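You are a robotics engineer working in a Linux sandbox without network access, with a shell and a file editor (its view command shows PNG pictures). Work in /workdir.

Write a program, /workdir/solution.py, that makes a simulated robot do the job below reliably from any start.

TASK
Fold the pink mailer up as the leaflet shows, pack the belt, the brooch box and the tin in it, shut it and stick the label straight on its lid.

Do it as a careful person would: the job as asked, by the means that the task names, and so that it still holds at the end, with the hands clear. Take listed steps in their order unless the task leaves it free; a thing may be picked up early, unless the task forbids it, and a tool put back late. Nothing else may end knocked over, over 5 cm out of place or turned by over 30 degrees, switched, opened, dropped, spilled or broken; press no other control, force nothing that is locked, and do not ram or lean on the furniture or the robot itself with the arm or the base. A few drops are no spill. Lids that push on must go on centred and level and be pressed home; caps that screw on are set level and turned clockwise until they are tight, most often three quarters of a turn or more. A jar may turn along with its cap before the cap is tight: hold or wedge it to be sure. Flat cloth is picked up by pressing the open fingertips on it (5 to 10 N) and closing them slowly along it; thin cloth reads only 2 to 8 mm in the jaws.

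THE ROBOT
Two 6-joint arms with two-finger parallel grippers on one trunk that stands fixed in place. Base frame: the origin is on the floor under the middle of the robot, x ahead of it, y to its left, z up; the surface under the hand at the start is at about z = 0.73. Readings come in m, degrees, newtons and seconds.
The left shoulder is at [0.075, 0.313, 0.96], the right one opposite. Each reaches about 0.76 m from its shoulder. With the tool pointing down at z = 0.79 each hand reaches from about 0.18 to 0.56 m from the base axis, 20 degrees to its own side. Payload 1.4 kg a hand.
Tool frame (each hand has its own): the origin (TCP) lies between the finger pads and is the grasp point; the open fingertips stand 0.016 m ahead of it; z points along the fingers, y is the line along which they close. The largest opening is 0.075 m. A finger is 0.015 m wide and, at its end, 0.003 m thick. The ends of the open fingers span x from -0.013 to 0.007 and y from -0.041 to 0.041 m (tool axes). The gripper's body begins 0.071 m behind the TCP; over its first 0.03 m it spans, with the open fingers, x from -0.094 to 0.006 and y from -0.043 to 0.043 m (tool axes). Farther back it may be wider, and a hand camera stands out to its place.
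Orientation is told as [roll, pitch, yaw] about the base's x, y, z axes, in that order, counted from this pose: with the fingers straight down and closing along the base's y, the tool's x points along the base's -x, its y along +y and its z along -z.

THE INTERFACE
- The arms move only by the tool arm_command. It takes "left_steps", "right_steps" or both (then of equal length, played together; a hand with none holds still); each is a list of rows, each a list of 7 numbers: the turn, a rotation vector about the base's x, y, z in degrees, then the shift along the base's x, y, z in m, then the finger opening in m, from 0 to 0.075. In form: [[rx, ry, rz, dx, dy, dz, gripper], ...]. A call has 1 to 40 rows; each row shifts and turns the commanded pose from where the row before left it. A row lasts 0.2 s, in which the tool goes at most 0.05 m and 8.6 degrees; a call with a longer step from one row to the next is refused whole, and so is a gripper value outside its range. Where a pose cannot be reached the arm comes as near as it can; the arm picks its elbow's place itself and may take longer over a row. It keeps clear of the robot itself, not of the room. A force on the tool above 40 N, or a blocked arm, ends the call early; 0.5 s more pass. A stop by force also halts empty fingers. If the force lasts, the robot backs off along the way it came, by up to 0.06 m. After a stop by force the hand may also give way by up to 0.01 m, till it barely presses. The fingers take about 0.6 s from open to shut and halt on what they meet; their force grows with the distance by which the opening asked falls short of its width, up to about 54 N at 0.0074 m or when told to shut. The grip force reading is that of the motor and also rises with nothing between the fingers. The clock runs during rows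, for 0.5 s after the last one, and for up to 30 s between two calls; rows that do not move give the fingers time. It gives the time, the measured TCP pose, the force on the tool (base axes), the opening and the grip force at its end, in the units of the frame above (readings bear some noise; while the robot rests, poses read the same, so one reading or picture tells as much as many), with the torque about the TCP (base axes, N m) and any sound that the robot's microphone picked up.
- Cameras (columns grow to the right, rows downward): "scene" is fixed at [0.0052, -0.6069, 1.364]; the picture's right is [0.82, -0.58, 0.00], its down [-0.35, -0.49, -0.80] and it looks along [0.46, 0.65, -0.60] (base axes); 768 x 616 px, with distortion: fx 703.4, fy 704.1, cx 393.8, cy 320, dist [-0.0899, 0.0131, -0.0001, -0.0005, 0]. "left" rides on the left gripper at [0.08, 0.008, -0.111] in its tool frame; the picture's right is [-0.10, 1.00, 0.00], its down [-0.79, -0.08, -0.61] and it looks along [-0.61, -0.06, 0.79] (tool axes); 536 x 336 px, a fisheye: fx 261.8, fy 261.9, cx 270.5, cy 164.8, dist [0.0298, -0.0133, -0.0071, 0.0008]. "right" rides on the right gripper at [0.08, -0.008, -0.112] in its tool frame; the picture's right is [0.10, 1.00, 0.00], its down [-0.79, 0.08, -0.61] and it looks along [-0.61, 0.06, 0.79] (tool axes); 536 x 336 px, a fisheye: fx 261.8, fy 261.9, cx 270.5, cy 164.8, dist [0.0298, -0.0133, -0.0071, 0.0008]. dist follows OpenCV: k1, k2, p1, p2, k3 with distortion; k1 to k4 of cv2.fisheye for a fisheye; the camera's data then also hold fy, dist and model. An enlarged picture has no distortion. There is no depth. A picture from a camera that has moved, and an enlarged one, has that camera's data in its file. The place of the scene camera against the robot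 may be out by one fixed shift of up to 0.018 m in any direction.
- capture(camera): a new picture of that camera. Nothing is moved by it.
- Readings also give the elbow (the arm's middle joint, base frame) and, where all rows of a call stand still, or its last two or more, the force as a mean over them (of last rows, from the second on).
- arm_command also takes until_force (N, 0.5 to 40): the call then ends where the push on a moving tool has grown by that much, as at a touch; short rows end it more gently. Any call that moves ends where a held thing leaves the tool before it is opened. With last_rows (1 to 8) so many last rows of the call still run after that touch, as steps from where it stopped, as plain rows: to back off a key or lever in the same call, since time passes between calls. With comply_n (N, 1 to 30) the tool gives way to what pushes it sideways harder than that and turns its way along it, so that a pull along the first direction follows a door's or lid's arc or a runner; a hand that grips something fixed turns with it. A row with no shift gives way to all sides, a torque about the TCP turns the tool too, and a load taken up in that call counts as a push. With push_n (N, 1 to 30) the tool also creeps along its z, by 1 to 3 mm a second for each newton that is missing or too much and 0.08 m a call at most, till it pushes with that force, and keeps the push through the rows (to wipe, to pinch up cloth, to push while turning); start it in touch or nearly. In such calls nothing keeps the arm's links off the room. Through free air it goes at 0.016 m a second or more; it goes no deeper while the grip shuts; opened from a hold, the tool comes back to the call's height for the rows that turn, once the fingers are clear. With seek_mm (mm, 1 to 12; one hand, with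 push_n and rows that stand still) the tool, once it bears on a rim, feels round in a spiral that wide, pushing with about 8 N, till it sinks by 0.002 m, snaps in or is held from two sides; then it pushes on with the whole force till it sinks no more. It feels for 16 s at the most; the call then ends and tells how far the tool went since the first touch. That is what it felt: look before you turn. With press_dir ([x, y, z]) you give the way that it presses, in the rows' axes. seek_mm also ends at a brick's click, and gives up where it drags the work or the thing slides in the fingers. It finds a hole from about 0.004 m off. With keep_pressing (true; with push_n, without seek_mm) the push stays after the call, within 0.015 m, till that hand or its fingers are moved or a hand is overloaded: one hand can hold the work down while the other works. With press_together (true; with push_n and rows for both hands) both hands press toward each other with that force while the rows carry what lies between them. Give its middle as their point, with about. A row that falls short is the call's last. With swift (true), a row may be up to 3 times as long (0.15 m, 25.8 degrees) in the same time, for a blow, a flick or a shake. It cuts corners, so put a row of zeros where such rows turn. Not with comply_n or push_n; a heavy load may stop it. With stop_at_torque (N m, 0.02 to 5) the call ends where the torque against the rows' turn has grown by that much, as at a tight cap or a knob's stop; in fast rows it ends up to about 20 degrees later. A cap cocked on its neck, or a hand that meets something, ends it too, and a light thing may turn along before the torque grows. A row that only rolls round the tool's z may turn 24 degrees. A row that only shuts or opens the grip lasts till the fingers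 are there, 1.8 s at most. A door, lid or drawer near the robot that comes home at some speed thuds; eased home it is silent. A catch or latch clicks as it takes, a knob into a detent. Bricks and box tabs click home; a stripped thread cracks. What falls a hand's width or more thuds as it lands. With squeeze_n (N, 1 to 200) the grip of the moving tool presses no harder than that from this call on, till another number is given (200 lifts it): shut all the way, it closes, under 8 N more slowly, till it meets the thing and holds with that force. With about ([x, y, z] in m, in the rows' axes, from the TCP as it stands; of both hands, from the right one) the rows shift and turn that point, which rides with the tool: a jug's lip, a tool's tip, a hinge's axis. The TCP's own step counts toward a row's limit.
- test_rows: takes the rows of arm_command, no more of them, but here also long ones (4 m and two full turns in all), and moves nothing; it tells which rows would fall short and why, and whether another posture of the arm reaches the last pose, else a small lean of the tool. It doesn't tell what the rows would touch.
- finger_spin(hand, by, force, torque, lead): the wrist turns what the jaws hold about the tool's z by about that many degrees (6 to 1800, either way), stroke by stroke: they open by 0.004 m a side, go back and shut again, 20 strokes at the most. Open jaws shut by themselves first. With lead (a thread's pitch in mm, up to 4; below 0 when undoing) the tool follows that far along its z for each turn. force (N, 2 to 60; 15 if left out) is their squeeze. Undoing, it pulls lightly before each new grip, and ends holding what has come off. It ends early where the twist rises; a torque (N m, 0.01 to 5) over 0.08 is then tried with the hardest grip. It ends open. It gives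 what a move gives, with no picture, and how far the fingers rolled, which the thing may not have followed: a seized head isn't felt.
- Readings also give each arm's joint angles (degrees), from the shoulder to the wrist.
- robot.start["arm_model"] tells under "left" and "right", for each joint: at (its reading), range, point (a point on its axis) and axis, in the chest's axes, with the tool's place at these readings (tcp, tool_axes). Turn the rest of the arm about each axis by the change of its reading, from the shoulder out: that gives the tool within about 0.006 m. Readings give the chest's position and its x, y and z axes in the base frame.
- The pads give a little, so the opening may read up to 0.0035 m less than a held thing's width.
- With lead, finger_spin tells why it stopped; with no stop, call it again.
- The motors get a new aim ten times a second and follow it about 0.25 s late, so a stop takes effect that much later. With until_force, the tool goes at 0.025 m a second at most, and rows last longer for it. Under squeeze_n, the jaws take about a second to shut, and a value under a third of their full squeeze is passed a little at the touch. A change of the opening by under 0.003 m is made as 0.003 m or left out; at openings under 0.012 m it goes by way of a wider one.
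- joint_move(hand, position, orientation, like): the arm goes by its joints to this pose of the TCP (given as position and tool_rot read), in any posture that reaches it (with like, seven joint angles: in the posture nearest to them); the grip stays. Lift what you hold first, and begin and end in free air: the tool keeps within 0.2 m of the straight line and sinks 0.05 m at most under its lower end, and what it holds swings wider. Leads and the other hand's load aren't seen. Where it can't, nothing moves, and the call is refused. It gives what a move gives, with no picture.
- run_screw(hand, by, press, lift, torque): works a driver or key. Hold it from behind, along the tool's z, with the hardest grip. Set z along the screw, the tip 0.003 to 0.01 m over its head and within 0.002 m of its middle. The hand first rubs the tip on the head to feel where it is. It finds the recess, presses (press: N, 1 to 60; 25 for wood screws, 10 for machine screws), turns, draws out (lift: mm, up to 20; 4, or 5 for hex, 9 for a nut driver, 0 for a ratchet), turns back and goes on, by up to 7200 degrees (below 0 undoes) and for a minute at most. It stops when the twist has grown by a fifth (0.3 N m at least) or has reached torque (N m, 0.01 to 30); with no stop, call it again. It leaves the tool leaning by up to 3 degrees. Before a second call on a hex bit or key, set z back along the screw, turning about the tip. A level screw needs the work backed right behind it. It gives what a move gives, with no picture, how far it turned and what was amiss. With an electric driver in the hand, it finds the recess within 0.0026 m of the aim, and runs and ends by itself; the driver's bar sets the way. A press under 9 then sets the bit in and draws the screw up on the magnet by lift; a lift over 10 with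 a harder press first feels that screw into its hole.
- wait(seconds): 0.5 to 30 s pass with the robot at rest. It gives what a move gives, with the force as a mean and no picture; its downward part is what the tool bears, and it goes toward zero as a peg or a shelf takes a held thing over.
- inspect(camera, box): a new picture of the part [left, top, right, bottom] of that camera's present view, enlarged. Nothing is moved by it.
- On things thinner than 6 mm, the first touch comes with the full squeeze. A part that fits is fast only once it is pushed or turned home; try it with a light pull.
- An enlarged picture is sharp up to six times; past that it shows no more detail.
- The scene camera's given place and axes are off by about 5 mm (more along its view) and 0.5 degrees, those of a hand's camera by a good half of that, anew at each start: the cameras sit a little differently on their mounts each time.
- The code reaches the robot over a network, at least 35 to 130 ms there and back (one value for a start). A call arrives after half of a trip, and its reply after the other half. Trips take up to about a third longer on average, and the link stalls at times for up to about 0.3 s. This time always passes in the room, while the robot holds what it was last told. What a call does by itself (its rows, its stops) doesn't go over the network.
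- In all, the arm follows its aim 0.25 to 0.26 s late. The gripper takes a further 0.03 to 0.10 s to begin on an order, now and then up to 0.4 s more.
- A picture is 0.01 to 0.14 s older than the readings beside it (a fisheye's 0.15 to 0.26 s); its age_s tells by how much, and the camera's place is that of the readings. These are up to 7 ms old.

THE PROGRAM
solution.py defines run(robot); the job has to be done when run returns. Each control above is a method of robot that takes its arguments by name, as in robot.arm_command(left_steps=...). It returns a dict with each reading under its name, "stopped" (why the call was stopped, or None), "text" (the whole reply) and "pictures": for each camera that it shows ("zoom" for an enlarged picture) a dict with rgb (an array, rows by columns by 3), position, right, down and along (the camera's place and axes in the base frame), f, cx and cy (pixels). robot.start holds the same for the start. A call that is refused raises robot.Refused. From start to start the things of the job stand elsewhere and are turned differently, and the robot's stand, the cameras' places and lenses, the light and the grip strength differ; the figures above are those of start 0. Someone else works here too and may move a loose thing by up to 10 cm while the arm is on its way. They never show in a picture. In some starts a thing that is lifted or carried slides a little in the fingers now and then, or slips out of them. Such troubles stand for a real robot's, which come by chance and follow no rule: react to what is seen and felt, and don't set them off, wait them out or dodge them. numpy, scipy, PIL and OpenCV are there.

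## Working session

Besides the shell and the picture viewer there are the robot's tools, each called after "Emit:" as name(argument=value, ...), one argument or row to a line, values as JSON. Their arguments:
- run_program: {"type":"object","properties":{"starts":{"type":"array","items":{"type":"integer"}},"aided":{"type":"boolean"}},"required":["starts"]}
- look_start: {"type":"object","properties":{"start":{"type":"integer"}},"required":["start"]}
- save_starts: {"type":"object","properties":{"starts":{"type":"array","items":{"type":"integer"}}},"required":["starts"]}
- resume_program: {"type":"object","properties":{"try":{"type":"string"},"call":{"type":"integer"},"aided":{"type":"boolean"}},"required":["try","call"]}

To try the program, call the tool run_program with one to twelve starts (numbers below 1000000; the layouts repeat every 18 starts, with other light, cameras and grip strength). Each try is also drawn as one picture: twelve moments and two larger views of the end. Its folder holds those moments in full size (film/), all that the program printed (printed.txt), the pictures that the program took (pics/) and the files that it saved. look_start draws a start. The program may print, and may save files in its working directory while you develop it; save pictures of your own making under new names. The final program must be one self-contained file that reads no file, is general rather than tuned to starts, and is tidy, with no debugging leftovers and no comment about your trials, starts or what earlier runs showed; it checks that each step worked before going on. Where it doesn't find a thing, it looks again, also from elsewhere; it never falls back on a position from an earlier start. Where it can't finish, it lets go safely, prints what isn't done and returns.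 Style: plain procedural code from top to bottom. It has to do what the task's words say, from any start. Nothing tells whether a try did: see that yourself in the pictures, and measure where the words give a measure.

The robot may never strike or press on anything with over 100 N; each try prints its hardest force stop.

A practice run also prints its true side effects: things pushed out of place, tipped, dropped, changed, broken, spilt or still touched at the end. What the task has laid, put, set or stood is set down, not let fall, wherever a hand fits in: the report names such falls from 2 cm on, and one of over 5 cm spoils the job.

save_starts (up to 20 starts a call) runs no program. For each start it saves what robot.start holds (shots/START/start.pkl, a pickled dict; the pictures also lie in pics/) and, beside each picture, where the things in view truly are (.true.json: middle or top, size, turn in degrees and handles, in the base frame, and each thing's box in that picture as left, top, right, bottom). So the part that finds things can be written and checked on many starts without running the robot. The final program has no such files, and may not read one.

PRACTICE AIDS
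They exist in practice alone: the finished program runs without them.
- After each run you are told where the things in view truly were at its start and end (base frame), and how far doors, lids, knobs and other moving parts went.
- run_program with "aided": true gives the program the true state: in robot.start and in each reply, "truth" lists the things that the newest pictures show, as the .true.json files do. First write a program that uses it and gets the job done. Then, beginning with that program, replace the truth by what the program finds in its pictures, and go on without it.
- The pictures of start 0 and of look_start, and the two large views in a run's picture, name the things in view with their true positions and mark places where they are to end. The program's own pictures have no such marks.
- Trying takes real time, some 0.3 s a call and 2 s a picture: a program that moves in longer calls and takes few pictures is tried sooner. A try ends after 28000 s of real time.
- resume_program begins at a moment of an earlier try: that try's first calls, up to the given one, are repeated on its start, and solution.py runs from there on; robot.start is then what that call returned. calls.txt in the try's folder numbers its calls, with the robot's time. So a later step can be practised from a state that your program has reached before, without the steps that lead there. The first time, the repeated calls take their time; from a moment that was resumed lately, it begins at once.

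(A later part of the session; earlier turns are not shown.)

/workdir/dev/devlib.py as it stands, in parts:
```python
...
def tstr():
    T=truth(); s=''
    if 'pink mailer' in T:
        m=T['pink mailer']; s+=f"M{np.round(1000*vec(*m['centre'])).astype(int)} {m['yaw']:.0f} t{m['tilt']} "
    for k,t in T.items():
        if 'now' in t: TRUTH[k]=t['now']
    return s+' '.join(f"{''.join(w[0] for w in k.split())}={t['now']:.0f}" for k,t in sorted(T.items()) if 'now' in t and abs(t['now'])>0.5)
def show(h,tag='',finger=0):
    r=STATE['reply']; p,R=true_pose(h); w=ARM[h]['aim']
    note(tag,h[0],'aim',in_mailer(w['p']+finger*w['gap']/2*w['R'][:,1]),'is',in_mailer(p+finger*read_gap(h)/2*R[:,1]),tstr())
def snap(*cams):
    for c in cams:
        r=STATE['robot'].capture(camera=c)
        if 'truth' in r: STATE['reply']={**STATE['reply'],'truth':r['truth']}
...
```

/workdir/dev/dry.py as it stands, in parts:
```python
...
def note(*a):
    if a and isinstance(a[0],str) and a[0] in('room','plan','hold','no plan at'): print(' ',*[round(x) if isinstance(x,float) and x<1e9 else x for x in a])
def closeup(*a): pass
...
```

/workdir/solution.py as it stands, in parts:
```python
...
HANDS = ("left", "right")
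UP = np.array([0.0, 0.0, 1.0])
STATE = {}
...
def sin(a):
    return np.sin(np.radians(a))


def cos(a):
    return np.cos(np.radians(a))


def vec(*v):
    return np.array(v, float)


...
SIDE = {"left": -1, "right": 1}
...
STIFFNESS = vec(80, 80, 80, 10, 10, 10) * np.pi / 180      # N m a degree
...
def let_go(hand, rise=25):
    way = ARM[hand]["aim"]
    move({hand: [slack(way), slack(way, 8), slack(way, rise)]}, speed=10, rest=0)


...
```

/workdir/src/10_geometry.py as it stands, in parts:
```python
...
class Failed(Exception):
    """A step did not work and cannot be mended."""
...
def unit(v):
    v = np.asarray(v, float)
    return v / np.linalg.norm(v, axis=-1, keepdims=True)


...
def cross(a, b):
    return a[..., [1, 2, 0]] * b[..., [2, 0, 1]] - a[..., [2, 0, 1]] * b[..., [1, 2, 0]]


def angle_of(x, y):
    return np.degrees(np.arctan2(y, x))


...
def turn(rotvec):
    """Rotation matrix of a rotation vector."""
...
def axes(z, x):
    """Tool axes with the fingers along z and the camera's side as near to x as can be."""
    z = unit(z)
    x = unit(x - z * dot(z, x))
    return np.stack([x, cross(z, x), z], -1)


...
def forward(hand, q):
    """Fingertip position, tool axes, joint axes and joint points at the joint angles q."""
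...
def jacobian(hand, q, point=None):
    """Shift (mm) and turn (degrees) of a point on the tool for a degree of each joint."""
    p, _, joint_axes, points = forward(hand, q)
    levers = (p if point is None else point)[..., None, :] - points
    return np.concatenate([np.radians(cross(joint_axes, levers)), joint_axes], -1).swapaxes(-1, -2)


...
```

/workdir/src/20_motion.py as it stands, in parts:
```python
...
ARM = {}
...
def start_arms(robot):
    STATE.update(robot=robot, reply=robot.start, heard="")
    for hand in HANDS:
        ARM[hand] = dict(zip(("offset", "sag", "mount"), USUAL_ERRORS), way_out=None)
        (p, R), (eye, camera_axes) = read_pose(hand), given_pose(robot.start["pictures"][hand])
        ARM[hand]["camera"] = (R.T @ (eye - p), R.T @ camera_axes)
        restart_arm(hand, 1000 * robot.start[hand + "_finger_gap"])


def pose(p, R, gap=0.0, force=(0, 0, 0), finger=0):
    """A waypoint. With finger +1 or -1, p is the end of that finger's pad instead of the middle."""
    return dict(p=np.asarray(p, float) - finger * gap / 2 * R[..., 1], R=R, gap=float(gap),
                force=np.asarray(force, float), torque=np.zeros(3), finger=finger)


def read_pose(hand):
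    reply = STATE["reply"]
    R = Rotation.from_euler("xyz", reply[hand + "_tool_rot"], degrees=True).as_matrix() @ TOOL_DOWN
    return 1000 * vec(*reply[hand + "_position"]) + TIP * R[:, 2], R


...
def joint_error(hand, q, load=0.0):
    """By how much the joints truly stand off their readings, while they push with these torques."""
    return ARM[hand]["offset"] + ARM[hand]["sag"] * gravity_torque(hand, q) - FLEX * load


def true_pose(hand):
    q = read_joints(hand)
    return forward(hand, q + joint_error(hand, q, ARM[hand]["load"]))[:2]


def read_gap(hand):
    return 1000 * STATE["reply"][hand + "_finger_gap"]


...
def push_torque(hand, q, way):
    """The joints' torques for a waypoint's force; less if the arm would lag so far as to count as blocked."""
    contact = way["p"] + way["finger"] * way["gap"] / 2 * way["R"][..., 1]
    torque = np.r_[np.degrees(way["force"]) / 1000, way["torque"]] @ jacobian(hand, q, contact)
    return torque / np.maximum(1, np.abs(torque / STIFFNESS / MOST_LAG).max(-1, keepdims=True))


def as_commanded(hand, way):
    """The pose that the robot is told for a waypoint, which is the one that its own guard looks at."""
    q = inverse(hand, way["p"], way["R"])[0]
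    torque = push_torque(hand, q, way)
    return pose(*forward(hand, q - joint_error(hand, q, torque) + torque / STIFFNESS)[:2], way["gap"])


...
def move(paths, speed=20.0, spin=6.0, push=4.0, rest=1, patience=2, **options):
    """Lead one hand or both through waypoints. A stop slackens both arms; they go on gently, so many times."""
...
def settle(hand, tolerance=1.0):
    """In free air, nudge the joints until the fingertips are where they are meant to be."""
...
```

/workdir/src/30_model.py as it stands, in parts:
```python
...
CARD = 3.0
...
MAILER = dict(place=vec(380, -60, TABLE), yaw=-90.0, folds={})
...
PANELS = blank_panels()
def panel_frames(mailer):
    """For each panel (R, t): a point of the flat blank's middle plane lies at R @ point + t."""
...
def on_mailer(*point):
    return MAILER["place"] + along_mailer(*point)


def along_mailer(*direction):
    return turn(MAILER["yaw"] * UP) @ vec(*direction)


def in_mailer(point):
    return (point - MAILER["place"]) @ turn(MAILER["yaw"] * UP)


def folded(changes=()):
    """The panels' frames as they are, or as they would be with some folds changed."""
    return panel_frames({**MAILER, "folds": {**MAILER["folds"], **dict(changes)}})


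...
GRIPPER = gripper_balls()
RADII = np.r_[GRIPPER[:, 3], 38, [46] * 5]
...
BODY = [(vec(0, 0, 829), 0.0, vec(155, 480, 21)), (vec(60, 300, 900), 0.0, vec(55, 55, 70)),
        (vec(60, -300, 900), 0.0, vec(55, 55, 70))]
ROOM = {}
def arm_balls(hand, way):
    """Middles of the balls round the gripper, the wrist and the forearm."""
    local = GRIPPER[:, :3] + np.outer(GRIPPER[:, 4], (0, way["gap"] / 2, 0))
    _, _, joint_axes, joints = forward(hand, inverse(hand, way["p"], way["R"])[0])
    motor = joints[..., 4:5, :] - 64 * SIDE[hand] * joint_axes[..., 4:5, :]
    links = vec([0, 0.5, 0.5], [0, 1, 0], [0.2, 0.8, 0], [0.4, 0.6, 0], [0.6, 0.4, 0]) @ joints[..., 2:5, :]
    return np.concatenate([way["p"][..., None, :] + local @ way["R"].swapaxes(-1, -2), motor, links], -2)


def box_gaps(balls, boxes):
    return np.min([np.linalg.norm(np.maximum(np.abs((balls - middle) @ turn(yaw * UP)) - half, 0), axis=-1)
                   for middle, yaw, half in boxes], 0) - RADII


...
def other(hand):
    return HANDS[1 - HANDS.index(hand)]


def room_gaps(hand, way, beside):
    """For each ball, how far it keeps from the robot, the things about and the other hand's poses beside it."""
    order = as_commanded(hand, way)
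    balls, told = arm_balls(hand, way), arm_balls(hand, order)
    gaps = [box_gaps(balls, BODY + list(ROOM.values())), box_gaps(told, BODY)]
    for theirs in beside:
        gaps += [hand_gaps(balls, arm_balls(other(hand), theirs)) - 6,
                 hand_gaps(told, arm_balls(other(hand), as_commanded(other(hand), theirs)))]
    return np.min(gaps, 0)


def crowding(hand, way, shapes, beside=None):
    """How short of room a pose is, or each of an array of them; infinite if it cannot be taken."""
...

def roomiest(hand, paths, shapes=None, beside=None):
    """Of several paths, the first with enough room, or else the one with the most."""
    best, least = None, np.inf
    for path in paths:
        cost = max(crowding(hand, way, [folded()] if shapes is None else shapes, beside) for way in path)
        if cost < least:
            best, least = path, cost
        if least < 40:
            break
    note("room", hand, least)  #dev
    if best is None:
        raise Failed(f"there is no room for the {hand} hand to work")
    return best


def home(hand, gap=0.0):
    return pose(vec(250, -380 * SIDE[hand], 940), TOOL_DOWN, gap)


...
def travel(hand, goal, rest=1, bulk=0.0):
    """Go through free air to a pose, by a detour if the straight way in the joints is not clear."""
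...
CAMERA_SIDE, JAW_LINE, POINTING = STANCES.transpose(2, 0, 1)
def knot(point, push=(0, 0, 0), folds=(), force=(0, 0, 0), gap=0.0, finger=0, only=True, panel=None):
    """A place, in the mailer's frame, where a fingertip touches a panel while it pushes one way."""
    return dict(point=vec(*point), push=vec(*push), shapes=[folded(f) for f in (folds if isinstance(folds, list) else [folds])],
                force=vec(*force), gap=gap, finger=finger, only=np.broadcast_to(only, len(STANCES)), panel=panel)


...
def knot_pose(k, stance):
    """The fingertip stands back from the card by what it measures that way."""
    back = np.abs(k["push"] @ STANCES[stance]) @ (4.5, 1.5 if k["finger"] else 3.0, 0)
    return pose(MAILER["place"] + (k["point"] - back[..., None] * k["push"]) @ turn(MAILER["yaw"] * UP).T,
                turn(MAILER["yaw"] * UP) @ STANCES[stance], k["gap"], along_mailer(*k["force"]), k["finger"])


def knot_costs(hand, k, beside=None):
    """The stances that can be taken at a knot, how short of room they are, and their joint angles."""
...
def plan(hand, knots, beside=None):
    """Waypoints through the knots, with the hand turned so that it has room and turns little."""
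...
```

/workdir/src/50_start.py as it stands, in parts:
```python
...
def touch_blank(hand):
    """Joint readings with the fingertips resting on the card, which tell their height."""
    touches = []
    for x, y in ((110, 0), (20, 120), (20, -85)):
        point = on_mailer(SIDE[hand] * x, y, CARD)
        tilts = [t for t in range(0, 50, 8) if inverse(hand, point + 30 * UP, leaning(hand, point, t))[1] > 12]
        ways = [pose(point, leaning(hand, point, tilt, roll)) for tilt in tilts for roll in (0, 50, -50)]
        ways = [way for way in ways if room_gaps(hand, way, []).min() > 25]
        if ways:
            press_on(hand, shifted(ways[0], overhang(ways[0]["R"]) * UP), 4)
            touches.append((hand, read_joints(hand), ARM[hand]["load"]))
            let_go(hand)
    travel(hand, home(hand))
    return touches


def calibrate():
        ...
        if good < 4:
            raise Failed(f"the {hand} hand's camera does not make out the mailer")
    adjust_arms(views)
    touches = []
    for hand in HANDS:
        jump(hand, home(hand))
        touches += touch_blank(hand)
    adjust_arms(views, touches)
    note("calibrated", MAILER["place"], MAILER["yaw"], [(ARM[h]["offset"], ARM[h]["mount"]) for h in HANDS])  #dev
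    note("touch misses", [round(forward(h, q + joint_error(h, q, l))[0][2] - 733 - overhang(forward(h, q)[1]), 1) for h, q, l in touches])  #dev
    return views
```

```bash
cd /workdir; python3 - <<'E'
s=open('src/20_motion.py').read()
s=s.replace('''    contact = way["p"] + way["finger"] * way["gap"] / 2 * way["R"][..., 1]
    torque = np.r_[np.degrees(way["force"]) / 1000, way["torque"]] @ jacobian(hand, q, contact)
''','''    wrench = np.concatenate([np.degrees(way["force"]) / 1000, way["torque"]], -1)
    torque = (wrench[..., None] * jacobian(hand, q, contact(way))).sum(-2)
''')
s=s.replace('''def read_pose(hand):''','''def contact(way):
    return way["p"] + np.asarray(way["finger"] * way["gap"] / 2)[..., None] * way["R"][..., 1]


def read_pose(hand):''')
s=s.replace('''    return pose(*forward(hand, q - joint_error(hand, q, torque) + torque / STIFFNESS)[:2], way["gap"])''','''    p, R = forward(hand, q - joint_error(hand, q, torque) + torque / STIFFNESS)[:2]
    return {**way, "p": p, "R": R}''')
open('src/20_motion.py','w').write(s)
s=open('src/30_model.py').read()
s=s.replace('''    local = GRIPPER[:, :3] + np.outer(GRIPPER[:, 4], (0, way["gap"] / 2, 0))''','''    local = GRIPPER[:, :3] + np.multiply.outer(way["gap"], GRIPPER[:, 4:] * (0, 0.5, 0))''')
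s=s.replace('''def box_gaps(balls, boxes):
    return np.min([np.linalg.norm(np.maximum(np.abs((balls - middle) @ turn(yaw * UP)) - half, 0), axis=-1)
                   for middle, yaw, half in boxes], 0) - RADII
''','''def box_gaps(points, boxes):
    return np.min([np.linalg.norm(np.maximum(np.abs((points - middle) @ turn(yaw * UP)) - half, 0), axis=-1)
                   for middle, yaw, half in boxes], 0)
''')
s=s.replace('''    gaps = [box_gaps(balls, BODY + list(ROOM.values())), box_gaps(told, BODY)]''','''    things = [box for name, box in ROOM.items() if name not in STATE["at work on"]]
    gaps = [box_gaps(balls, BODY + things) - RADII, box_gaps(told, BODY) - RADII]''')
a=s.index('def roomiest('); b=s.index('def home(')
s=s[:a]+'''def least_crowded(hand, paths, shapes=None, beside=None):
    """(cost, path) of the first of several paths with enough room, or else of the one with the most."""
    best = (np.inf, None)
    for path in paths:
        ways = {k: np.array([way[k] for way in path]) for k in ("p", "R", "gap", "force", "torque", "finger")}
        cost = crowding(hand, ways, [folded()] if shapes is None else shapes, beside).max()
        if cost < best[0]:
            best = (cost, path)
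        if cost < 40:
            break
    return best


def roomiest(hand, paths, shapes=None, beside=None):
    cost, path = least_crowded(hand, paths, shapes, beside)
    note("room", hand, cost)  #dev
    if path is None:
        raise Failed(f"there is no room for the {hand} hand to work")
    return path


'''+s[b:]
s=s.replace('''def folded(changes=()):
    """The panels' frames as they are, or as they would be with some folds changed."""
    return panel_frames({**MAILER, "folds": {**MAILER["folds"], **dict(changes)}})
''','''def fold(name):
    return MAILER["folds"].get(name, 0.0)


def folded(changes=(), without=()):
    """The panels' frames as they are, or as they would be with some folds changed."""
    frames = panel_frames({**MAILER, "folds": {**MAILER["folds"], **dict(changes)}})
    return {name: frame for name, frame in frames.items() if name not in without}


def on_panel(name, x, y):
    """Where a point of the flat blank now is, in the mailer's frame."""
    R, t = folded()[name]
    return in_mailer(R @ vec(x, y, 0) + t)


def panel_axes(name, changes=()):
    """Where the flat blank's X, Y and Z now point on a panel, in the mailer's frame."""
    return (turn(-MAILER["yaw"] * UP) @ folded(changes)[name][0]).T
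''')
open('src/30_model.py','w').write(s)
s=open('src/20_motion.py').read()
s=s.replace('STATE.update(robot=robot, reply=robot.start, heard="")','STATE.update({"robot": robot, "reply": robot.start, "heard": "", "at work on": ()})').replace('way_out=None','way_out=[]')
open('src/20_motion.py','w').write(s)
s=open('src/50_start.py').read()
s=s.replace("            let_go(hand)\n","            release(hand)\n")
s=s.replace('''    note("calibrated"''','''    STATE["table edge"] = outline_points()[:, 0].min() - 8
    note("calibrated"''')
open('src/50_start.py','w').write(s)
E
cat > src/60_moves.py <<'E'


# ---------------------------------------------------------------- ways of handling the card
# A hand that is at work has a way out, by which it leaves when it is done or when something goes wrong.

X_AXIS, Y_AXIS = vec(1, 0, 0), vec(0, 1, 0)


def tool(z, x):
    """Tool axes from directions in the mailer's frame."""
    return axes(along_mailer(*z), along_mailer(*x))


def slanted(tilt, heading, roll=0.0):
    """Tool axes that point down and, by the tilt, along a heading in the mailer's frame (0 is X, 90 is Y)."""
    out = vec(cos(heading), sin(heading), 0)
    R = tool(sin(tilt) * out - cos(tilt) * UP, -out)
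    return turn(roll * R[:, 2]) @ R


def overhang(R, thickness=3.0):
    """How far the lowest corner of a fingertip lies under the middle of its end."""
    return 4.0 * abs(R[2, 0]) + thickness * abs(R[2, 1])


def shifted(way, shift=(0, 0, 0), **changes):
    return {**way, "p": way["p"] + shift, **changes}


def slack(way, rise=0.0):
    return shifted(way, rise * UP, force=np.zeros(3), torque=np.zeros(3))


def carried(way, place, yaw):
    """A waypoint as it is when the mailer has gone to another place."""
    T = turn((yaw - MAILER["yaw"]) * UP)
    return {**way, "p": place + (way["p"] - MAILER["place"]) @ T.T, "R": T @ way["R"]}


def pause(seconds):
    STATE["reply"] = STATE["robot"].wait(seconds=seconds)


def enter(hand, path, bulk=0.0):
    """Go to the beginning of a path, which is also the way out."""
    travel(hand, path[0], rest=0, bulk=bulk)
    ARM[hand]["way_out"] = path[::-1]


def release(hand, way_out=None):
    """Ease off, open as far as on the way in, and leave."""
    way, out = ARM[hand]["aim"], way_out or ARM[hand]["way_out"]
    ARM[hand]["way_out"] = []
    if out:
        out = out[np.argmin([np.linalg.norm(w["p"] - way["p"]) for w in out]):]
        out = [pose(w["p"], w["R"], w["gap"]) for w in out]
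        opened = pose(way["p"], way["R"], out[0]["gap"])
        if opened["gap"] > way.get("shut", way["gap"]) + 3:
            move({hand: slack(way)}, push=3, rest=0)
            out = [opened, opened] + out
        move({hand: out}, speed=11, rest=0, squeeze_n=200)


def withdraw():
    """Both hands let go, the one that holds the mailer down last, and go home."""
    order = sorted(HANDS, key=lambda hand: ARM[hand].get("holding", False))
    for hand in order:
        release(hand)
        ARM[hand]["holding"] = False
    STATE["at work on"] = ()
    for hand in order[::-1]:
        go_home(hand)


def go_home(hand):
    way = ARM[hand]["aim"]
    if np.linalg.norm(way["p"] - home(hand)["p"]) > 15:
        travel(hand, home(hand, way["gap"]), rest=0)


def land(hand, way):
    """From above a place, come down gently and then press as the waypoint says."""
    move({hand: slack(way, 5)}, speed=8, rest=0)
    move({hand: [slack(way, -1.5), shifted(way, force=-4 * UP)]}, speed=1.5, push=1, rest=0)
    move({hand: way}, push=3)


def press_on(hand, way, force):
    enter(hand, [slack(way, 25), slack(way, 8), slack(way)])
    land(hand, shifted(way, force=-force * UP))
    show(hand, "press")  #dev


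def hold(hand, spots, beside, folds, force=18.0, gaps=(60, 40, 0)):
    """Press the mailer down at one of some spots, out of the way of the other hand and of the coming folds."""
    best, least = None, np.inf
    for rank, gap in enumerate(gaps):
        level = (np.abs(JAW_LINE[:, 2]) < 0.02) | (gap == 0)
        for spot in spots:
            k = knot((*spot, CARD)[:3], -UP, [{}, *folds], -force * UP, gap, only=level & (POINTING[:, 2] < -0.55))
            stances, cost, _ = knot_costs(hand, k, beside)
            way = knot_pose(k, stances)
            cost = cost + crowding(hand, slack(way, 25), k["shapes"][:1], beside[:1]) + 60 * rank
            cost = cost + 0.01 * np.degrees(np.arccos(-POINTING[stances, 2])) ** 2
            if len(cost) and cost.min() < least:
                best, least = knot_pose(k, stances[cost.argmin()]), cost.min()
    note("hold", hand, least)  #dev
    if best is None:
        raise Failed(f"there is no room for the {hand} hand to hold the mailer")
    press_on(hand, best, force)
    ARM[hand]["holding"] = True


def pinch(hand, path):
    """Go in along a path and shut the fingers on the faces of a panel."""
    enter(hand, path)
    settle(hand)
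    move({hand: path[1:]}, speed=10)
    settle(hand)
    move({hand: shifted(path[-1], gap=CARD, shut=0)}, rest=3, squeeze_n=200)
    show(hand, f"pinched {read_gap(hand):.1f}")  #dev
    if not 1 < read_gap(hand) < 5:
        raise Failed(f"the {hand} hand did not get hold of the card")
    ARM[hand]["holding"] = True


def bear(hand, force, point=None):
    """Bear down on what a hand has pinched, as if at another point if one is given."""
    way = ARM[hand]["aim"]
    lever = np.zeros(3) if point is None else point - way["p"]
    move({hand: shifted(way, force=-force * UP, torque=cross(lever, -force * UP) / 1000)}, push=2.5, rest=0)


def softness(hand, direction):
    """Millimetres by which the fingertips give to a newton."""
    slopes = direction @ jacobian(hand, ARM[hand]["q"])[:3]
    return float((np.degrees(slopes) / 1000 / STIFFNESS) @ slopes)


def follow(hand, path, hinge, axis, most=3.0):
    """Push a flap round its crease, as hard as it takes to keep up with the waypoints; the other hand bears the push."""
    holder, extra, moved = other(hand), 0.0, np.zeros(3)
    grip, (p0, R0) = ARM[holder]["aim"], true_pose(holder)
    for aim in path:
        lag = 0.0
        for _ in range(3):
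            way = shifted(aim, moved, force=turn(-lag / 2 * axis) @ (aim["force"] + extra * unit(aim["force"])))
            back = -0.8 * way["force"] * (1, 1, 0)
            brace = dict(grip, force=grip["force"] + back, torque=cross(way["p"] - grip["p"], back) / 1000)
            move({hand: way, holder: brace}, speed=8, push=2, rest=0)
            p, R = true_pose(holder)
            moved = p + R @ R0.T @ (hinge - p0) - hinge
            aimed, got = cross(axis, aim["p"] - hinge), cross(axis, true_pose(hand)[0] - hinge - moved)
            lag = angle_of(got @ aimed, cross(got, aimed) @ axis)
            note(f"lag {lag:.0f} r {np.linalg.norm(got):.0f} extra {extra:.1f} moved {moved.round()}", tstr())  #dev
            behind = np.radians(lag) * np.linalg.norm(aimed)
            last, extra = extra, float(np.clip(extra + 0.7 * behind / softness(hand, unit(aimed)), -0.7, most))
            if lag < 10 or last == most:
                break


def fold_flap(hand, name, spot, top, forces, reach=42):
    """Fold a flap over with the shut fingers, while the other hand holds the mailer. The spot is on its crease."""
    start, hinge, frame = fold(name), on_panel(name, *spot), panel_axes(name, {name: 0})
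    out, face = PANELS[name]["out"] @ frame, frame[2]

    def at(angle, r=reach, away=0.0, share=1.0, rise=0.0):
        push = -sin(angle) * out + cos(angle) * face
        point = hinge + r * (cos(angle) * out + sin(angle) * face) - (CARD / 2 + away) * push + rise * UP
        force = share * (np.interp(angle, (55, 90), forces) if start < 20 else forces[1])
        return knot(point, push, {name: angle}, force * push, only=POINTING @ push > -0.5, panel=name)

    angles = np.linspace(start, top, int((top - start) / 15) + 2)[1:]
    path = plan(hand, [at(start, reach + 26, 14, 0, 20), at(start, away=12, share=0), at(start, share=0),
                       *(at(angle) for angle in angles)])
    grip = ARM[other(hand)]["aim"]
    enter(hand, path)
    move({hand: path[1]}, speed=10)
    settle(hand)
    move({hand: path[2]}, speed=6, rest=0)
    follow(hand, path[3:], on_mailer(*hinge), along_mailer(*cross(out, face)))
    pause(2)
    closeup(); show(hand, name)  #dev
    rest = MAILER["folds"][name] = 0.6 * (top - 9)
    back = [slack(way) for way, angle in zip(path[2:], (start, *angles)) if angle > rest - 28][::-1]
    move({hand: back + [shifted(back[-1], 35 * along_mailer(*out) + 15 * UP)], other(hand): grip}, speed=12, rest=0)
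    ARM[hand]["way_out"] = []
E
cat > src/70_place.py <<'E'


# ---------------------------------------------------------------- bringing the mailer to where the hands have room

BEST_PLACE, BEST_YAW = vec(350, -15), -90.0
# Balls (X, Y, Z, radius) that the hands pass through as they raise the back wall and as they roll the sides.
ROOM_BEHIND = [(x, y, 8, 12) for x in (-150, -215) for y in (190, 240, 295)] + [(-300, 230, 110, 60), (170, 0, 70, 70)]
ROOM_BESIDE = [(s * x, y, z, r) for s in (1, -1)
               for x, y, z, r in ((250, 0, 45, 25), (300, -50, 120, 60), (150, 70, 70, 60), (150, -70, 70, 60))]


def outline_points():
    return np.vstack([PANELS[name]["cuts"][::3, :2] @ R[:, :2].T + t for name, (R, t) in folded().items()])


def table_room(balls, place, yaw):
    """How far balls that go with the mailer would keep from the things about."""
    return (box_gaps(place + balls[:, :3] @ turn(yaw * UP).T, ROOM.values()) - balls[:, 3]).min()


def outline_balls():
    points = in_mailer(outline_points())
    return np.c_[points, np.full(len(points), 2.0)]


def can_slide(outline, place, yaw):
    """Whether the mailer can go straight to a place without brushing anything."""
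    rooms = [table_room(outline, MAILER["place"] + t * (place - MAILER["place"]), MAILER["yaw"] + t * (yaw - MAILER["yaw"]))
             for t in np.linspace(0, 1, 9)]
    return min(rooms) > min(rooms[0] - 2, 10)


def working_place(hand_room):
    """The place and yaw, as near to the best as can be, that leave room round the mailer and for the hands."""
    outline = outline_balls()
    balls = np.vstack([outline, *hand_room])
    nearest = max(STATE["table edge"] + 64, 305)
    choices = []
    for x in np.arange(nearest, max(nearest, BEST_PLACE[0]) + 45, 8):
        for y in np.arange(-210, 121, 15):
            for yaw in BEST_YAW + np.arange(-16, 17, 8):
                place = vec(x, y, MAILER["place"][2])
                cost = np.sum(((place[:2] - BEST_PLACE) / (6, 25)) ** 2) + ((yaw - BEST_YAW) / 3) ** 2
                choices.append((cost + max(0, 22 - table_room(balls, place, yaw)) ** 2, place, yaw))
    for _, place, yaw in sorted(choices, key=lambda choice: choice[0]):
        if can_slide(outline, place, yaw):
            note("place", _, place, yaw, table_room(balls, place, yaw))  #dev
            return place, yaw
    return MAILER["place"], MAILER["yaw"]


def slide(hand, place, yaw):
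    """Move the mailer by a wall that the hand has pinched."""
    way = slack(ARM[hand]["aim"])
    goal = carried(way, place, yaw)
    move({hand: [way, slack(way, 2), slack(goal, 2), goal]}, speed=10, spin=3)
    ARM[hand]["way_out"] = [carried(w, place, yaw) for w in ARM[hand]["way_out"]]
    MAILER.update(place=place, yaw=yaw)


def front_pinches(hand, place, yaw):
    """Paths onto the front wall from the hand's own side, each with its pose at the place where the mailer is to go."""
    s, lean = SIDE[hand], turn((fold("front wall") - 90) * along_mailer(-1, 0, 0))
    for tilt in (38, 30, 22, 46):
        for x in (38, 30):
            way = pose(on_mailer(*on_panel("front wall", s * x, -88.5)), lean @ slanted(tilt, 90 + 90 * s), 32)
            yield [shifted(way, 45 * UP), way, carried(shifted(way, force=-10 * UP), place, yaw)]


def hold_front(hands, place, yaw):
    """Pinch the front wall with the first of the hands that has room, set it upright and slide the mailer to a place."""
    plans = [(*least_crowded(hand, front_pinches(hand, place, yaw), [], []), hand) for hand in hands]
    _, path, hand = min(plans, key=lambda plan: plan[0])
    note("room", hand, _)  #dev
    if path is None:
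        raise Failed("there is no room to take hold of the front wall")
    go_home(other(hand))
    pinch(hand, path[:2])
    way, upright = ARM[hand]["aim"], turn((fold("front wall") - 90) * along_mailer(1, 0, 0))
    crease = on_mailer(0, -54, CARD / 2)
    move({hand: dict(way, p=crease + upright @ (way["p"] - crease), R=upright @ way["R"])}, spin=3, rest=0)
    MAILER["folds"]["front wall"] = 90.0
    slide(hand, place, yaw)
    return hand


def drag(place, yaw):
    """Press both open fingertips on the flat blank and move it."""
    force, best = 8.0, (np.inf,)
    for hand in HANDS:
        for spot in ((0, 10), (0, 50), (0, -30), (0, 90)):
            k = knot((*spot, CARD), -UP, force=-force * UP, gap=70, only=(np.abs(JAW_LINE[:, 2]) < 0.02) & (POINTING[:, 2] < -0.8))
            stances, cost, _ = knot_costs(hand, k)
            cost = cost + crowding(hand, carried(knot_pose(k, stances), place, yaw), [])
            cost = cost + 0.05 * np.degrees(np.arccos(-POINTING[stances, 2])) ** 2 + 0.2 * abs(spot[1] - 30)
            if len(cost) and cost.min() < best[0]:
                best = (cost.min(), hand, knot_pose(k, stances[cost.argmin()]))
    if len(best) == 1:
        raise Failed("there is no room to move the blank")
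    _, hand, way = best
    note("room", hand, _)  #dev
    press_on(hand, way, force)
    goal, radius = carried(way, place, yaw), way["gap"] / 2
    motion = unit(np.r_[goal["p"] - way["p"], np.radians(yaw - MAILER["yaw"]) * radius])
    rub = dict(force=force * (0.7 * motion[:3] - UP), torque=0.7 * force * motion[3] * radius / 1000 * UP)
    move({hand: [dict(way, **rub), dict(goal, **rub)]}, speed=6, spin=2, push=2)
    closeup(); show(hand, "dragged")  #dev
    p, R = true_pose(hand)
    end = dict(goal, p=vec(*p[:2], goal["p"][2]))
    move({hand: end}, push=2, rest=0)
    release(hand, [slack(end), slack(end, 25)])
    MAILER.update(place=place, yaw=yaw)
E
cat > src/75_fold.py <<'E'


# ---------------------------------------------------------------- the front and back walls

def pry_path(point, normal, side, top, chord):
    """One finger stands on the card, the other on the table just outside its edge; they shut, and the hand rocks."""
    point, normal = on_mailer(*point, 0), along_mailer(*normal, 0)
    R = axes(-cos(2.3) * UP - sin(2.3) * normal, side * cross(normal, UP))
    heel = -int(np.sign(normal @ R[:, 1]))

    def at(lift=0.0, gap=75.0, down=0.0, lean=0.0, share=1.0, angle=0.0, **more):
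        way = pose(point - 71 * normal + (CARD + lift) * UP, turn(angle * cross(normal, UP)) @ R, gap,
                   -down * UP - lean * normal, heel)
        return dict(way, finger=heel * share, **more)

    return [at(25), at(5), at(down=16, share=0.3), at(0, 71, 16, 4, 0.3, shut=chord - 6),
            *(at(0, 71 - a / 12, 18 + a / 4, 4, 1, a, shut=chord - 6) for a in np.arange(0, top + 1, 4.0))]


def pry(hand, path):
    """Bend a flat panel up far enough for a finger to get under it."""
    enter(hand, path)
    move({hand: path[1]}, speed=8)
    settle(hand)
    land(hand, path[2])
    move({hand: path[3]}, speed=2, rest=4, squeeze_n=12)
    move({hand: path[4:]}, spin=3)
    snap(hand); show(hand, f"pried {read_gap(hand):.1f}")  #dev
    way = shifted(path[-1], shut=75)
    ARM[hand]["way_out"] = []
    move({hand: [way, way, slack(way), slack(way, 8), shifted(path[0], 18 * UP)]}, speed=8, push=6, squeeze_n=200)


def front_pries():
    return (pry_path((x, -114.7), (0, -1), side, 24, 61) for x in (35, -35, 60, -60) for side in (1, -1)
            if on_mailer(x, -125, 0)[0] > STATE["table edge"] + 2)


def front_sweep(x, tilt, swing, side, start):
    """A finger's pad takes the front wall by its rim and carries it over."""
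    R = slanted(tilt, 90 + swing, 90 * side)
    finger = int(np.sign(R[:, 1] @ along_mailer(0, -1, 0)))

    def at(angle, away=0.0, inward=0.0, onward=0.0):
        out, ahead = along_mailer(0, -cos(angle), sin(angle)), along_mailer(0, sin(angle), cos(angle))
        rim = on_mailer(x, -54, CARD / 2) + 60.7 * out - CARD / 2 * ahead
        beyond = along_mailer(0, sin(tilt), -cos(tilt)) if angle < 90 - tilt else -out
        depth = min(np.interp(angle, (9, 45), (9.5, 16)), (rim - MAILER["place"])[2] / cos(tilt))
        return pose(rim + depth * beyond + along_mailer(0, -away, 0),
                    slanted(tilt + np.interp(angle, (90, 140), (0, 14)), 90 + swing, 90 * side),
                    np.interp(angle, (60, 100), (75, 30)), onward * ahead - inward * out, finger)

    bite = np.interp(start, (20, 45), (5, 0))
    return [shifted(at(start, 12), 25 * UP), at(start, 12), at(start, 1), at(start, 0, bite),
            *(at(a, 0, np.interp(a, (20, 45), (4, 0)), 2.5) for a in (*np.arange(start + 6, 148, 6), 152))]


def front_sweeps(start):
    return (front_sweep(x, tilt, swing, side, start) for tilt in (25, 20, 16) for x in (25, -25, 50, -50)
            for swing in (0, 15) for side in (1, -1))


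def front_crowding(place, yaw):
    """How short of room the right hand would be in raising the front wall, if the blank lay at a place."""
    now = dict(MAILER)
    MAILER.update(place=place, yaw=yaw)
    cost = least_crowded("right", front_pries(), [], [])[0]
    if np.isfinite(cost):
        cost = max(cost, least_crowded("right", front_sweeps(9), [], [])[0])
    MAILER.update(now)
    return cost


def make_room_in_front():
    """Drag the blank, no farther than need be, to where the front wall can be raised."""
    if front_crowding(MAILER["place"], MAILER["yaw"]) < 80:
        return False
    outline = outline_balls()
    moves = [(x, y, a) for x in range(-72, 73, 12) for y in range(-60, 61, 30) for a in range(-30, 31, 10)
             if abs(MAILER["yaw"] + a - BEST_YAW) < 26]
    for x, y, a in sorted(moves, key=lambda m: np.linalg.norm(vec(*m) * (1, 0.7, 1.5))):
        place, yaw = MAILER["place"] + (x, y, 0), MAILER["yaw"] + a
        if 305 < place[0] < 470 and can_slide(outline, place, yaw) and all(
                front_crowding(place + (slip, 0, 0), yaw) < 40 for slip in (-5, 5)):
            note("drag to", place, yaw)  #dev
            drag(place, yaw)
            return True
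    raise Failed("there is no place where the front wall can be raised")


def raise_front_wall():
    if fold("front wall") < 5:
        if not make_room_in_front():
            pry("right", roomiest("right", front_pries()))
            MAILER["folds"]["front wall"] = 9.0
        return
    path = roomiest("right", front_sweeps(fold("front wall")), [], [])
    x = in_mailer(path[0]["p"])[0]
    enter("right", path)
    hold("left", [(0.5 * x, 30), (-0.3 * x, 30)], path[::4] + path[-1:], [{"front wall": a} for a in (90, 120, 142)], 20, (0,))
    move({"right": path[1]}, speed=5)
    settle("right")
    move({"right": path[2:4]}, speed=3, push=2)
    snap("right"); show("right", "touch", path[0]["finger"])  #dev
    move({"right": path[4:]}, speed=6)
    pause(5)
    closeup(); show("right", "swept", path[0]["finger"])  #dev
    back = [way for way in path[::-1] if in_mailer(contact(way))[1] > -75]
    release("right", back + [shifted(back[-1], 45 * UP)])
    MAILER["folds"]["front wall"] = 82.0


def back_sweep(pitches, swings, last_reach, start):
    """The shut fingers slide flat under the lid's far end and carry the lid, and with it the back wall, over."""
    def at(angle, x, force=0.7):
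        r = np.interp(angle, (0, 30, 120, 138), (186, 188, 178, last_reach))
        pitch, swing = (np.interp(angle, (50, 130), values) for values in (pitches, swings))
        return pose(on_mailer(-x, 54 + r * cos(angle), max(6, r * sin(angle))),
                    tool((cos(pitch) * cos(swing), cos(pitch) * sin(swing), -sin(pitch)), -Y_AXIS),
                    0, force * along_mailer(0, -sin(angle), cos(angle)))

    begin = max(0, start - 14)
    angles = [a for a in (*range(10, 131, 10), 138) if a > begin]
    return [shifted(at(begin, 95, 0), 30 * UP if start < 20 else along_mailer(-50, 0, 0)), at(begin, 95, 0), at(begin, 56, 0),
            *(at(a, np.interp(a, (0, 30), (57, 45))) for a in angles), at(142, 45, 2), at(146, 45, 3)]


def raise_back_wall():
    """The lid's weight and the crease's spring are too much for a hold on a side flap, until the crease has been broken."""
    if fold("back wall") < 6.5:
        place, yaw = working_place(ROOM_BEHIND + ROOM_BESIDE)
        if np.linalg.norm(place - MAILER["place"]) > 20 or abs(yaw - MAILER["yaw"]) > 8:
            hold_front(HANDS[::-1], place, yaw)
            return
        pry("left", roomiest("left", [pry_path((-99, 111.6), (0, 1), side, 28, 58) for side in (1, -1)]))
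        MAILER["folds"]["back wall"] = 9.0
        return
    start = fold("back wall") + 0.6 * fold("lid")
    path = roomiest("left", (back_sweep((pitch, last[0]), (swing, last[1]), reach, start) for reach in (85, 105, 125)
                             for pitch in (24, 28, 32) for swing in (15, 25, 35) for last in ((55, 0), (50, 15), (65, 15))), [], [])
    angles = np.array([angle_of(*(in_mailer(way["p"])[1:] - (54, 0))) for way in path])
    enter("left", path)
    if start < 30:
        first = [way for way, angle in zip(path, angles) if angle < 95]
        hold("right", [(0, -10), (30, -10)], first[::3] + first[-1:], [{"back wall": a, "lid": 6} for a in (70, 86)], 16)
        move({"left": path[1]}, speed=6)
        settle("left")
        move({"left": path[2]}, speed=4)
        move({"left": first[3:]}, speed=10)
        closeup(); show("left", "first")  #dev
        move({"left": [slack(way) for way in first[:4:-1]]}, speed=12)
        release("right")
        MAILER["folds"]["back wall"] = 45.0
    rest = path[6:] if start < 30 else path[1:]
    hold("right", [(170, 0), (150, 0), (160, -15), (185, -10)], rest[::3] + rest[-1:],
         [{"back wall": a} for a in (70, 90, 110, 125, 140, 150)], 16, (60, 45))
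    move({"left": rest}, speed=10)
    pause(5)
    closeup(); show("left", "swept")  #dev
    back = [way for way, angle in zip(path[2:], angles[2:]) if angle > 62][::-1]
    release("left", back + [shifted(back[-1], along_mailer(-70, 0, 20))])
    MAILER["folds"].update({"back wall": 80.0, "lid": 0.0})


# ---------------------------------------------------------------- the ears and the sides

def ear_is_in(name):
    return fold(name) > 78


def fold_ear(hand, end):
    fold_flap(hand, f"{hand} {end} ear", (85 * SIDE[hand], 64 if end == "back" else -64), 160, (1.6, 1.0), 40)


def fold_ears(hand, ends):
    """A hand folds ears on its own side, while the other one holds the front wall."""
    go_home(hand)
    hold_front([other(hand)], *working_place(ROOM_BESIDE))
    bear(other(hand), 10)
    look("back wall")
    for end in ends:
        if not ear_is_in(f"{hand} {end} ear"):
            fold_ear(hand, end)


def fold_right_ears():
    fold_ears("right", ("front", "back"))


def fold_left_front_ear():
    fold_ears("left", ("front",))


def hold_back_ear():
    """The right hand pinches its back ear and holds the back wall upright by it, so that no ear props up a wall's top."""
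    def at(angle, gap, **more):
        point = vec(84, 54, CARD / 2) + 28 * vec(0, cos(angle), sin(angle)) + 21 * vec(0, -sin(angle), cos(angle))
        return dict(pose(on_mailer(*point), slanted(angle - 46, 90), gap), **more)

    def way_in(way):
        return [shifted(way, 45 * UP - 20 * way["R"][:, 2]), way]

    start = fold("back wall")
    pinch("right", way_in(at(start, 34)))
    move({"right": [at(angle, CARD, shut=0) for angle in np.linspace(start, 91, 4)]}, spin=3, rest=0)
    ARM["right"]["way_out"] = way_in(at(91, 30))[::-1]
    bear("right", 10)
    MAILER["folds"]["back wall"] = 91.0


def side_panels(hand):
    return [f"{hand} {part}" for part in ("outer wall", "wall top", "inner wall")]


def side_is_locked(hand):
    outer, top, inner = map(fold, side_panels(hand))
    return outer > 82 and outer + top + inner > 255


def astride(hand, z, force=0.0, x=84.5, gap=10.0, **more):
    """The fingers on both faces of a side wall, and the palm's edge over its top."""
    return dict(pose(on_mailer(SIDE[hand] * x, 32, z), slanted(48, 90), gap, -force * UP), **more)


def roll_path(hand, forward_tilt, inward_tilt):
    """The outer finger lifts the side flap; the inner one rolls its end over and down."""
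    s = SIDE[hand]
    crease = vec(88 * s, 0, CARD / 2)

    def ray(angle):
        return vec(s * cos(angle), 0, sin(angle))

    def way(point, push, angle, force, gap=0.0):
        R = (turn(np.interp(angle, (20, 135, 195, 240), (inward_tilt, 23, 20, 3)) * along_mailer(0, s, 0))
             @ slanted(np.interp(angle, (90, 220), (forward_tilt, 48)), 90))
        point = point - push * (CARD / 2 + np.abs(along_mailer(*push) @ R) @ (4.5, 1.5, 0))
        return pose(on_mailer(*point), R, gap, force * along_mailer(*push), s)

    def lift(angle, r, force=0.8):
        return way(crease + r * ray(angle), ray(angle + 90), angle, force)

    def roll(bend):
        point = crease + 61.5 * UP + 7 * ray(90 + bend / 2) + 38 * ray(90 + bend) + np.interp(bend, (0, 120), (0, 28)) * Y_AXIS
        gap = (94 + np.interp(bend, (90, 140), (12, 0)) - s * point[0]) * np.interp(bend, (15, 60), (0, 1))
        return way(point, ray(180 + bend), 90 + bend, 1.5, min(gap, 75))

    return [shifted(lift(14, 158, 0), 15 * UP), lift(14, 148, 0), lift(14, 116, 0),
            *(lift(a, np.interp(a, (20, 90), (116, 107))) for a in (22, 32, 43, 54, 66, 78, 90)),
            *(roll(bend) for bend in range(15, 136, 15))]


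def roll_side(hand):
    """The holding hand tips the mailer so that a finger gets under the side flap, which is then rolled over the ears."""
    s, holder = SIDE[hand], other(hand)
    path = roomiest(hand, (roll_path(hand, a, b) for a in (35, 25, 45, 15) for b in (30, 20, 40)),
                    [folded(without=side_panels(hand))])
    grip, tip, pivot = ARM[holder]["aim"], turn(13 * along_mailer(0, -s, 0)), on_mailer(-s * 88, 0, 0)
    enter(hand, path)
    move({holder: [slack(grip), dict(slack(grip), p=pivot + tip @ (grip["p"] - pivot), R=tip @ grip["R"])]}, spin=2.5)
    closeup(); show(holder, "rocked")  #dev
    move({hand: path[1:3]}, speed=8, rest=0)
    move({holder: [slack(grip), grip], hand: path[3]}, spin=2)
    move({hand: path[4:16]}, speed=7, rest=0)
    STATE["heard"] = ""
    ARM[hand]["way_out"] = [astride(hand, z, 0, 80, 30) for z in (10, 20, 45, 80)]
    move({hand: path[16:] + [astride(hand, 22, 0, 79, 28)]}, speed=5, squeeze_n=6)
    closeup(); show(hand, f"rolled {read_gap(hand):.1f}", s)  #dev


def lock_side(hand):
    """Squeeze the double wall shut and press on its top till the tabs click into their slots."""
    move({hand: astride(hand, 16, 0, 79, 28)}, speed=4)
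    move({hand: astride(hand, 18, shut=0)}, speed=3, rest=4, squeeze_n=200)
    for force, squeeze in ((0, 9), (12, 9), (18, 9), (24, 9), (24, 6), (24, 3)):
        note("lock", force, squeeze, read_gap(hand), STATE["heard"])  #dev
        if "click" in STATE["heard"]:
            break
        move({hand: astride(hand, 11 if force else 18, force, shut=0)}, speed=3, push=3, rest=3, squeeze_n=squeeze)
    closeup(); show(hand, f"locked {read_gap(hand):.1f} {STATE['heard']}")  #dev
    if "click" not in STATE["heard"]:
        raise Failed(f"the {hand} side's tabs did not click")
    MAILER["folds"].update(dict.fromkeys(side_panels(hand) + ["front wall", "back wall"], 90.0))
    move({hand: [astride(hand, 16, 0, 83, 18), astride(hand, 11, 20, 83, 18)]}, speed=3, rest=2, squeeze_n=200)
    move({hand: astride(hand, 16, 0, 83, 18)}, speed=3, rest=0)


def fold_left_side():
    hold_back_ear()
    look("left front ear", "left back ear")
    for _ in range(2):
        if not ear_is_in("left back ear"):
            fold_ear("left", "back")
            look("left front ear", "left back ear")
    if not ear_is_in("left back ear"):
        raise Failed("the left back ear is not in")
    roll_side("left")
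    lock_side("left")


def fold_right_side():
    way = astride("left", 16, gap=30)
    enter("left", [shifted(way, 64 * UP), way])
    settle("left")
    move({"left": way}, speed=10)
    move({"left": astride("left", 16, shut=0)}, rest=3, squeeze_n=200)
    if not 6 < read_gap("left") < 13:
        raise Failed("the left hand did not get hold of its side wall")
    ARM["left"]["holding"] = True
    slide("left", *working_place(ROOM_BESIDE[:4]))
    bear("left", 10)
    look()
    roll_side("right")
    lock_side("right")
E
```

```text
(no output)
```

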